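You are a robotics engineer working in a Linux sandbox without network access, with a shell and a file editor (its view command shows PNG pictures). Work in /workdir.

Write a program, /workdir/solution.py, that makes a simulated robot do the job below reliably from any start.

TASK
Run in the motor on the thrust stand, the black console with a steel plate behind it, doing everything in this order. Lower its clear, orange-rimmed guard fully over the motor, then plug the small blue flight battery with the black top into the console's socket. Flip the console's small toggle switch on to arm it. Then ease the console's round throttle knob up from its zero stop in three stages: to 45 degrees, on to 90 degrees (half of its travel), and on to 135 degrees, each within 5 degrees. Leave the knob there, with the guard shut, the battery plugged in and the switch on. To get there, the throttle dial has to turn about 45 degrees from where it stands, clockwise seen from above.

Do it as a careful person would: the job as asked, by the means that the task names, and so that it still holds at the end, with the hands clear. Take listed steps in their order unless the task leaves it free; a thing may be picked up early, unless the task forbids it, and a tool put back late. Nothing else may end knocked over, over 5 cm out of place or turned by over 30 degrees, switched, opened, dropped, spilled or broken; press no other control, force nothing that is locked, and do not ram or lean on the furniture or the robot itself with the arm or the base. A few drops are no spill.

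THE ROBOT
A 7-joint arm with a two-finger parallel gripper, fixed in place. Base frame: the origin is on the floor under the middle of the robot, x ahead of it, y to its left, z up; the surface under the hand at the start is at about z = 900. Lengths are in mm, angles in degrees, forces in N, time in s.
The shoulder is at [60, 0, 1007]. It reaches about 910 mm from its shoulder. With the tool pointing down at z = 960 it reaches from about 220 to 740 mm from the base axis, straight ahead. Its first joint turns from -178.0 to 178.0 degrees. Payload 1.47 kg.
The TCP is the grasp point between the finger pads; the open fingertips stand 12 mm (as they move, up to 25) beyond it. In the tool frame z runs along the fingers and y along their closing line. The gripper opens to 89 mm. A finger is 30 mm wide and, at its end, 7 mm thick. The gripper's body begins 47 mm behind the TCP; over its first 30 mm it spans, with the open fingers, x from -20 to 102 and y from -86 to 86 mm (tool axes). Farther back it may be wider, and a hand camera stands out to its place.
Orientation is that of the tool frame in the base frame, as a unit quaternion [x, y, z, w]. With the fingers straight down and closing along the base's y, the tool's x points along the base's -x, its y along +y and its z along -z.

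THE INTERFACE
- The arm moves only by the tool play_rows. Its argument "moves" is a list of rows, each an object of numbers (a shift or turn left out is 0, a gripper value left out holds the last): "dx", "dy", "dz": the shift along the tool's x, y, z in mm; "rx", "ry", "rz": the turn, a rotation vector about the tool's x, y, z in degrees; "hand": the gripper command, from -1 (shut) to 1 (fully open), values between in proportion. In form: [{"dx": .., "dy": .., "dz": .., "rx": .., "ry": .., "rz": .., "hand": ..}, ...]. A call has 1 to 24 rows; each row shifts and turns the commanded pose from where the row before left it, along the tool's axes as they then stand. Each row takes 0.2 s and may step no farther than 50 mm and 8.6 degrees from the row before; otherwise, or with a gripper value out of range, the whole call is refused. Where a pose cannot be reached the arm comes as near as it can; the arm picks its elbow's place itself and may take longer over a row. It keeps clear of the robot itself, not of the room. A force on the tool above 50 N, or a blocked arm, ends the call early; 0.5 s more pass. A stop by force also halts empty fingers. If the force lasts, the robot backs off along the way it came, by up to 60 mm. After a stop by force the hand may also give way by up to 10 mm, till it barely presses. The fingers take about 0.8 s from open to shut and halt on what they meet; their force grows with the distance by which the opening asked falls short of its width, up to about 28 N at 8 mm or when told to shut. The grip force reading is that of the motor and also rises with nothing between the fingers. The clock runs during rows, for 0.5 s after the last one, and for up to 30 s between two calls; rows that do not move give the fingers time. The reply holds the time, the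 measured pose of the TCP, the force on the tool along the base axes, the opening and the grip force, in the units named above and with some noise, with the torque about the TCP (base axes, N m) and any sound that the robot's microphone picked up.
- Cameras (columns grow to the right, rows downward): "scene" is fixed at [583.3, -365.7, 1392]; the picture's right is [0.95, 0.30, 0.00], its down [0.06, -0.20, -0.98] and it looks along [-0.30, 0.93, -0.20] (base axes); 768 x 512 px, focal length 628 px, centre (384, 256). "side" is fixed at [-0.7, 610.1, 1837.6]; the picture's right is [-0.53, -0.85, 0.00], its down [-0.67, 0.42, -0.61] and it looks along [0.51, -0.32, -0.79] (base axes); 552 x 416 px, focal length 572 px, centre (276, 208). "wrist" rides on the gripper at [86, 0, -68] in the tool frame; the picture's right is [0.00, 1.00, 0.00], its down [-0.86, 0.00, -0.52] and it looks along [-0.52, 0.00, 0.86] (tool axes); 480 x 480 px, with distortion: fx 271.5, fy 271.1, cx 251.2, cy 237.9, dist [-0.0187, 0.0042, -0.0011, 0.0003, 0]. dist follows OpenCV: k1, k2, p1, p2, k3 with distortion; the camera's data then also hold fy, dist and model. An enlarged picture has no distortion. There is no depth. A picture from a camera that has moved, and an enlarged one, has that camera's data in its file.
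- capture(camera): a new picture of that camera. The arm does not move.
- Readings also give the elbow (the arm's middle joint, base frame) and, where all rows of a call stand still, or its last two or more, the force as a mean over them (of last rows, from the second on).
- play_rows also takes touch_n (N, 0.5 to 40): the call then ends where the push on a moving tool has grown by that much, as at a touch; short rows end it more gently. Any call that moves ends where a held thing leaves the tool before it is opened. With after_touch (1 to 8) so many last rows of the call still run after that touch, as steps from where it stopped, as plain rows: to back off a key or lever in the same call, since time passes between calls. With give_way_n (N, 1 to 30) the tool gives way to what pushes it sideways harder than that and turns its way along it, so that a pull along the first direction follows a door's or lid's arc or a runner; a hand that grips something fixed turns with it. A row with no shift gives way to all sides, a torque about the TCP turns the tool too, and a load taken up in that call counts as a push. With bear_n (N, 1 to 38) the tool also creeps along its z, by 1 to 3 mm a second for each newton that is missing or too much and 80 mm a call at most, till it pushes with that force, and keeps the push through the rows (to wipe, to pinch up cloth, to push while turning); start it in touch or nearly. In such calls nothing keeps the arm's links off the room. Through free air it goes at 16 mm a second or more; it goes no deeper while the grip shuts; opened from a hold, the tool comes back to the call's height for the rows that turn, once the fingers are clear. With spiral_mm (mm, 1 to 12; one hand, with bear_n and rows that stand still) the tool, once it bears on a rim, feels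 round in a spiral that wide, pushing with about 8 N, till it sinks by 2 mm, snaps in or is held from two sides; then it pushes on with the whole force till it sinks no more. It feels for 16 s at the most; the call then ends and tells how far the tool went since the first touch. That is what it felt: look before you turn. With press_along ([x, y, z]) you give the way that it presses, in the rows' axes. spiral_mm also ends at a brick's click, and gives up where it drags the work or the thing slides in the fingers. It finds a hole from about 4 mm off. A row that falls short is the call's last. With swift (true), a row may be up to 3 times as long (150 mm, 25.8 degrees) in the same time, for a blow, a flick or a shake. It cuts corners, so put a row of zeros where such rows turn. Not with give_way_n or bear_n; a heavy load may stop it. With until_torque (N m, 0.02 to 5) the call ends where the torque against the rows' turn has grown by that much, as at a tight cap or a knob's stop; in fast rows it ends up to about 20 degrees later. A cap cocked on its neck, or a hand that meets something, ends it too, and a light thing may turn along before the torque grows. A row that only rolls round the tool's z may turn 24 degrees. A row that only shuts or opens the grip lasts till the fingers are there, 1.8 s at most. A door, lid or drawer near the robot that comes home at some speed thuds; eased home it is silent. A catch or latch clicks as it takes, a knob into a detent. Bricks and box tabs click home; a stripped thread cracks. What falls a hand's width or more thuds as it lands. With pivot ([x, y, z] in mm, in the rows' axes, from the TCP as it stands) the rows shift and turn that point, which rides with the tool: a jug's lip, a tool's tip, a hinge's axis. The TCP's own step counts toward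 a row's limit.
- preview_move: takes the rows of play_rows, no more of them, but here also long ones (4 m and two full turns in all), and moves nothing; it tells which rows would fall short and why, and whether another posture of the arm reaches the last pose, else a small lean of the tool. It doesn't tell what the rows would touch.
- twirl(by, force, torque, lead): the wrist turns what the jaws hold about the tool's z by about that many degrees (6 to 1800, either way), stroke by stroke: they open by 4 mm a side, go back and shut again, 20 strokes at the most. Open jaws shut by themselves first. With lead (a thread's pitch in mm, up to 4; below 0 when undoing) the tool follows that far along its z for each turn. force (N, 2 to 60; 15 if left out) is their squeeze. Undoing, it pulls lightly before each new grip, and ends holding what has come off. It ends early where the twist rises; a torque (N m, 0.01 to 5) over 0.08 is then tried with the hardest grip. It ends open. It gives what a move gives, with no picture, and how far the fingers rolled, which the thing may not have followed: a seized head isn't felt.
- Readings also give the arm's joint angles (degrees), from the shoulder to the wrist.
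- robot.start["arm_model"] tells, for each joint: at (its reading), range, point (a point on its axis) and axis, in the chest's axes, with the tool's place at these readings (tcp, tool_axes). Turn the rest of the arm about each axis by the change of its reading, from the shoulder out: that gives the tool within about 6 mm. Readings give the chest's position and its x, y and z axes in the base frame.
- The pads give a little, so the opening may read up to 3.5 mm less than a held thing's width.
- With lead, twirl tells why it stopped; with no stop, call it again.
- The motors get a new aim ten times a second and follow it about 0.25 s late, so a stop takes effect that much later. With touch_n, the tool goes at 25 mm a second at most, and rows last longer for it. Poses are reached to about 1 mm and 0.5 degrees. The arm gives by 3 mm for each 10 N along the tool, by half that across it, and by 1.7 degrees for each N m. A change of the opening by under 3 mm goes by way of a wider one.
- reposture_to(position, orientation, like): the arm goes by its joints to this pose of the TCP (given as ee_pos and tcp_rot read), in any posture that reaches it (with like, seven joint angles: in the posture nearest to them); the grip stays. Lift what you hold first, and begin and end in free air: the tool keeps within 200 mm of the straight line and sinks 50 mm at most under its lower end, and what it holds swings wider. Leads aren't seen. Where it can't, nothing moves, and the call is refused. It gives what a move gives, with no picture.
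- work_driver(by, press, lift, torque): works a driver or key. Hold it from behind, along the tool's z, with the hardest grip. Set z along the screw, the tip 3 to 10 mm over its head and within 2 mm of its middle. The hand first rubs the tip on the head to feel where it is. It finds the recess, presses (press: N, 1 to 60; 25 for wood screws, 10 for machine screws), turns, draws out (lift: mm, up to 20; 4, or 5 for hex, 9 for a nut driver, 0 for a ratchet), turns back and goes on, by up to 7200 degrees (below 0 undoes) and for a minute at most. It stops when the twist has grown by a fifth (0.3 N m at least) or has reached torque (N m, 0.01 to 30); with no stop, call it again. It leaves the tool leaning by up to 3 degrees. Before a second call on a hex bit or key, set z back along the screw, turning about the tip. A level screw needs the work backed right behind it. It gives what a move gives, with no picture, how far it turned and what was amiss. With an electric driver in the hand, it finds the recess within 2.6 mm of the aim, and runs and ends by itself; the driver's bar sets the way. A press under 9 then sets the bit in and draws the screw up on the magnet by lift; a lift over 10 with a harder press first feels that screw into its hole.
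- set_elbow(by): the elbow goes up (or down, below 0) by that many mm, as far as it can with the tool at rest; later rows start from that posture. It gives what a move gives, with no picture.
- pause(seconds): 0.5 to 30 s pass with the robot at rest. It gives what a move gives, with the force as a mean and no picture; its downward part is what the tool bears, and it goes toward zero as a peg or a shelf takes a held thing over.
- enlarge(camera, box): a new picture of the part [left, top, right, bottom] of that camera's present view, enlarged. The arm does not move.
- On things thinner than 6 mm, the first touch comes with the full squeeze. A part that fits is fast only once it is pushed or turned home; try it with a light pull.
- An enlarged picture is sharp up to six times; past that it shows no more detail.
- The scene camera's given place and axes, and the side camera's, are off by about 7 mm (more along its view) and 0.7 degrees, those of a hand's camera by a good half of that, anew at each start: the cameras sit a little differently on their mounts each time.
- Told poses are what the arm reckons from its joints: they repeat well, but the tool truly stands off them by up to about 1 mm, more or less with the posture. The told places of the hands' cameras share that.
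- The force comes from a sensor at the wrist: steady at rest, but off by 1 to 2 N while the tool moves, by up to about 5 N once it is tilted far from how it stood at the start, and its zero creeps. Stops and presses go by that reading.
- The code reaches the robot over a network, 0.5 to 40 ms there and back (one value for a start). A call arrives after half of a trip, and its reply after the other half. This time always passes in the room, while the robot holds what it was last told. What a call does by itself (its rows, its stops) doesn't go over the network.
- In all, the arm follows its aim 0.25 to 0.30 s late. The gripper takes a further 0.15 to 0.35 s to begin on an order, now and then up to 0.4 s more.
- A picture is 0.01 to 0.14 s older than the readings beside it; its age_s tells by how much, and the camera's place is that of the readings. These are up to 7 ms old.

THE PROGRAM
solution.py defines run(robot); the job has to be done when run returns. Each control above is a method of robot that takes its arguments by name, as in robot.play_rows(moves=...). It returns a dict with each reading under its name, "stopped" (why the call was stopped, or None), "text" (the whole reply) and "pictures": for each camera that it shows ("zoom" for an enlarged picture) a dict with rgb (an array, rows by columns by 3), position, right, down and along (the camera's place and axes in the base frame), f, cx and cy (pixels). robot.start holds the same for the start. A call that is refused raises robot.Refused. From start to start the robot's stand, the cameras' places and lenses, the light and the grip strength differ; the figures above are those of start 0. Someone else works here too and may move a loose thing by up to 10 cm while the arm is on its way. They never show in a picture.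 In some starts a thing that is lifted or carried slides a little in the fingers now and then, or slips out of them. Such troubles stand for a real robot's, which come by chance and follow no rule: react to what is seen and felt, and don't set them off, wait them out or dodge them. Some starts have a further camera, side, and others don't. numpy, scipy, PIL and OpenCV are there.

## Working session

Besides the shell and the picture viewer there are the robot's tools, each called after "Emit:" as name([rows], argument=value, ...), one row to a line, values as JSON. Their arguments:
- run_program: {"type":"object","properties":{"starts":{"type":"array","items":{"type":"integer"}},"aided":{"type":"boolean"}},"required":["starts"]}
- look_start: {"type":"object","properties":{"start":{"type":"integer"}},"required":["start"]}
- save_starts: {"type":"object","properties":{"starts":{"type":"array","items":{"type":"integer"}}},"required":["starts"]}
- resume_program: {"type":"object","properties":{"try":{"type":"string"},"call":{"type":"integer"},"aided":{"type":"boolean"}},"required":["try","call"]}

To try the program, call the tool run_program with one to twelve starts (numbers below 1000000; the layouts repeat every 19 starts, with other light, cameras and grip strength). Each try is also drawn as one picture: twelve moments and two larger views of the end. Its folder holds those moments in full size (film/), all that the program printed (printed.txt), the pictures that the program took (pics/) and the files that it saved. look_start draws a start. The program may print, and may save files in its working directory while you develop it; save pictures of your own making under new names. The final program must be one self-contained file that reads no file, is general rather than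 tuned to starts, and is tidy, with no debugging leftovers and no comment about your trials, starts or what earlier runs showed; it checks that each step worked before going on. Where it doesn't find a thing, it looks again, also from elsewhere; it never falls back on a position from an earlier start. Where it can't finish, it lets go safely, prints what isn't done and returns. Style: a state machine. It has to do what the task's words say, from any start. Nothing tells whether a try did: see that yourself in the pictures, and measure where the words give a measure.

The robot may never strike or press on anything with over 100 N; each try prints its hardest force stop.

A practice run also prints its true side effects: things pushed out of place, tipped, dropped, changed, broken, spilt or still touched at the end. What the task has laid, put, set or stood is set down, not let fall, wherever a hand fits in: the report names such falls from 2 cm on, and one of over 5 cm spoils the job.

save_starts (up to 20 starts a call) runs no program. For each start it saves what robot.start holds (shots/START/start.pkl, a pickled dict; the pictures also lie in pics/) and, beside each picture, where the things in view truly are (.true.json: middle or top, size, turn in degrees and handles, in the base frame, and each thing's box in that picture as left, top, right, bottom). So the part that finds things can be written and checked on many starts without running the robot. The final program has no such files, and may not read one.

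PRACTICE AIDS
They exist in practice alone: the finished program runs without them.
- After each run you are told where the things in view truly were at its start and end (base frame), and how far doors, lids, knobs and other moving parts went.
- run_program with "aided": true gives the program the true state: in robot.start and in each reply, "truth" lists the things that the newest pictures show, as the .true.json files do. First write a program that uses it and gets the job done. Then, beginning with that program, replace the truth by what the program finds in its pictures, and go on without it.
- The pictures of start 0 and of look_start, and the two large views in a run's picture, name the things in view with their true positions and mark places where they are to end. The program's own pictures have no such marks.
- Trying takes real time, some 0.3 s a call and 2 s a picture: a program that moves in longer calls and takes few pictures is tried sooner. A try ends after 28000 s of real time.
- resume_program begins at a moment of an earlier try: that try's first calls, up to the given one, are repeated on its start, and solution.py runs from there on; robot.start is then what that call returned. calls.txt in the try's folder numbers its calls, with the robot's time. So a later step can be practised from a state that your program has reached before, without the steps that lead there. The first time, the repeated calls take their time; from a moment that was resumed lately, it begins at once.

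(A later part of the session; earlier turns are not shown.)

View /workdir/v/a.png

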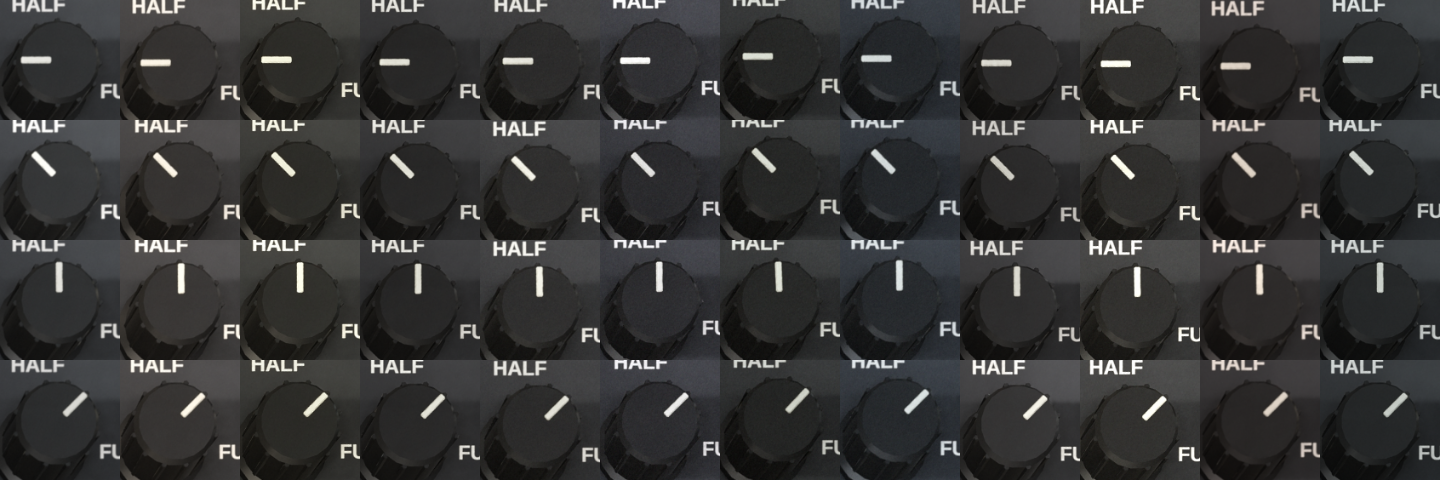

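View /workdir/runs/030_start2001/film.png

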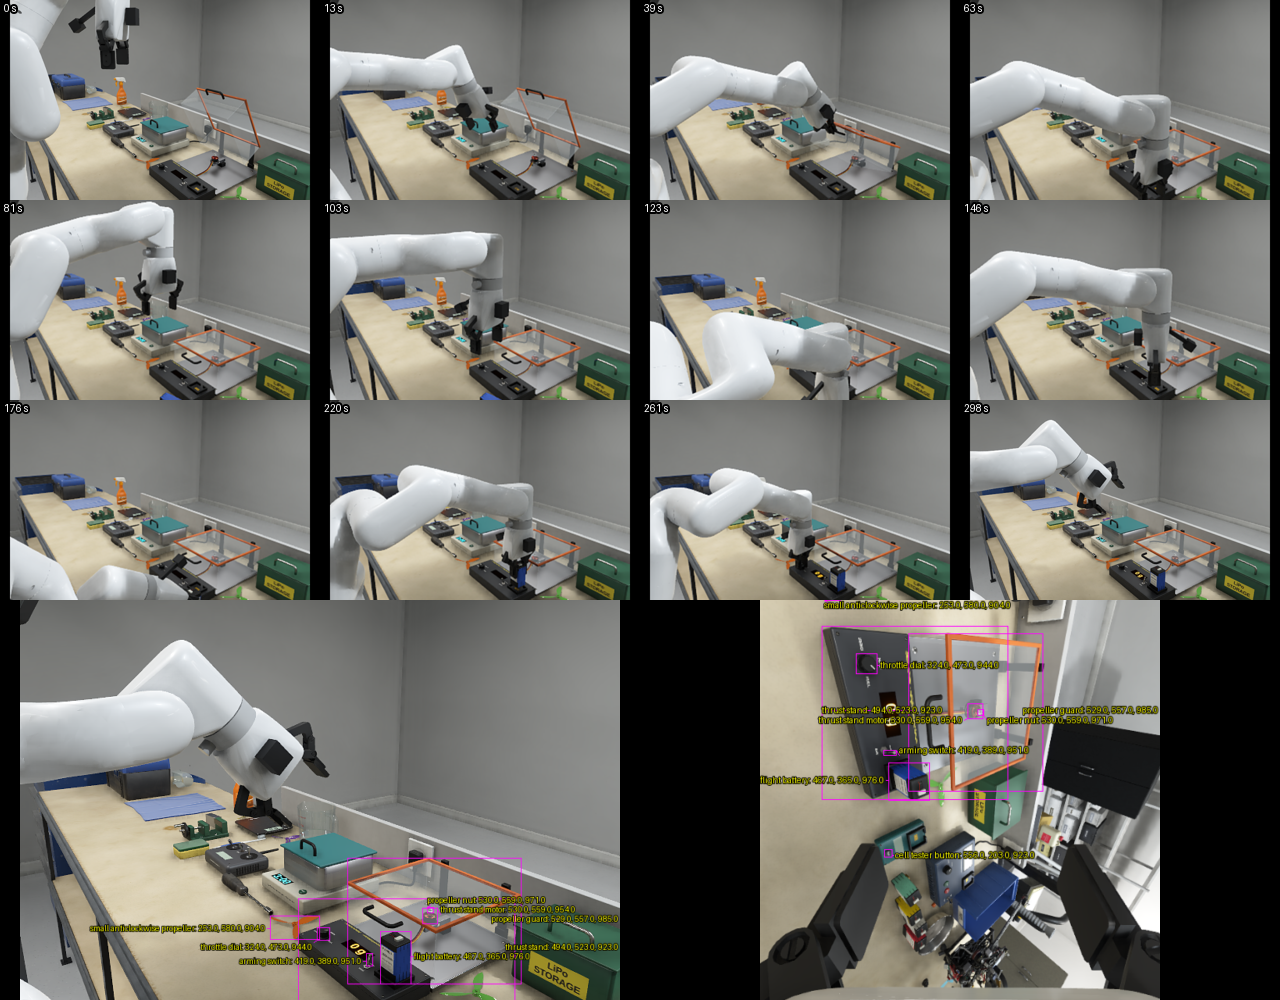

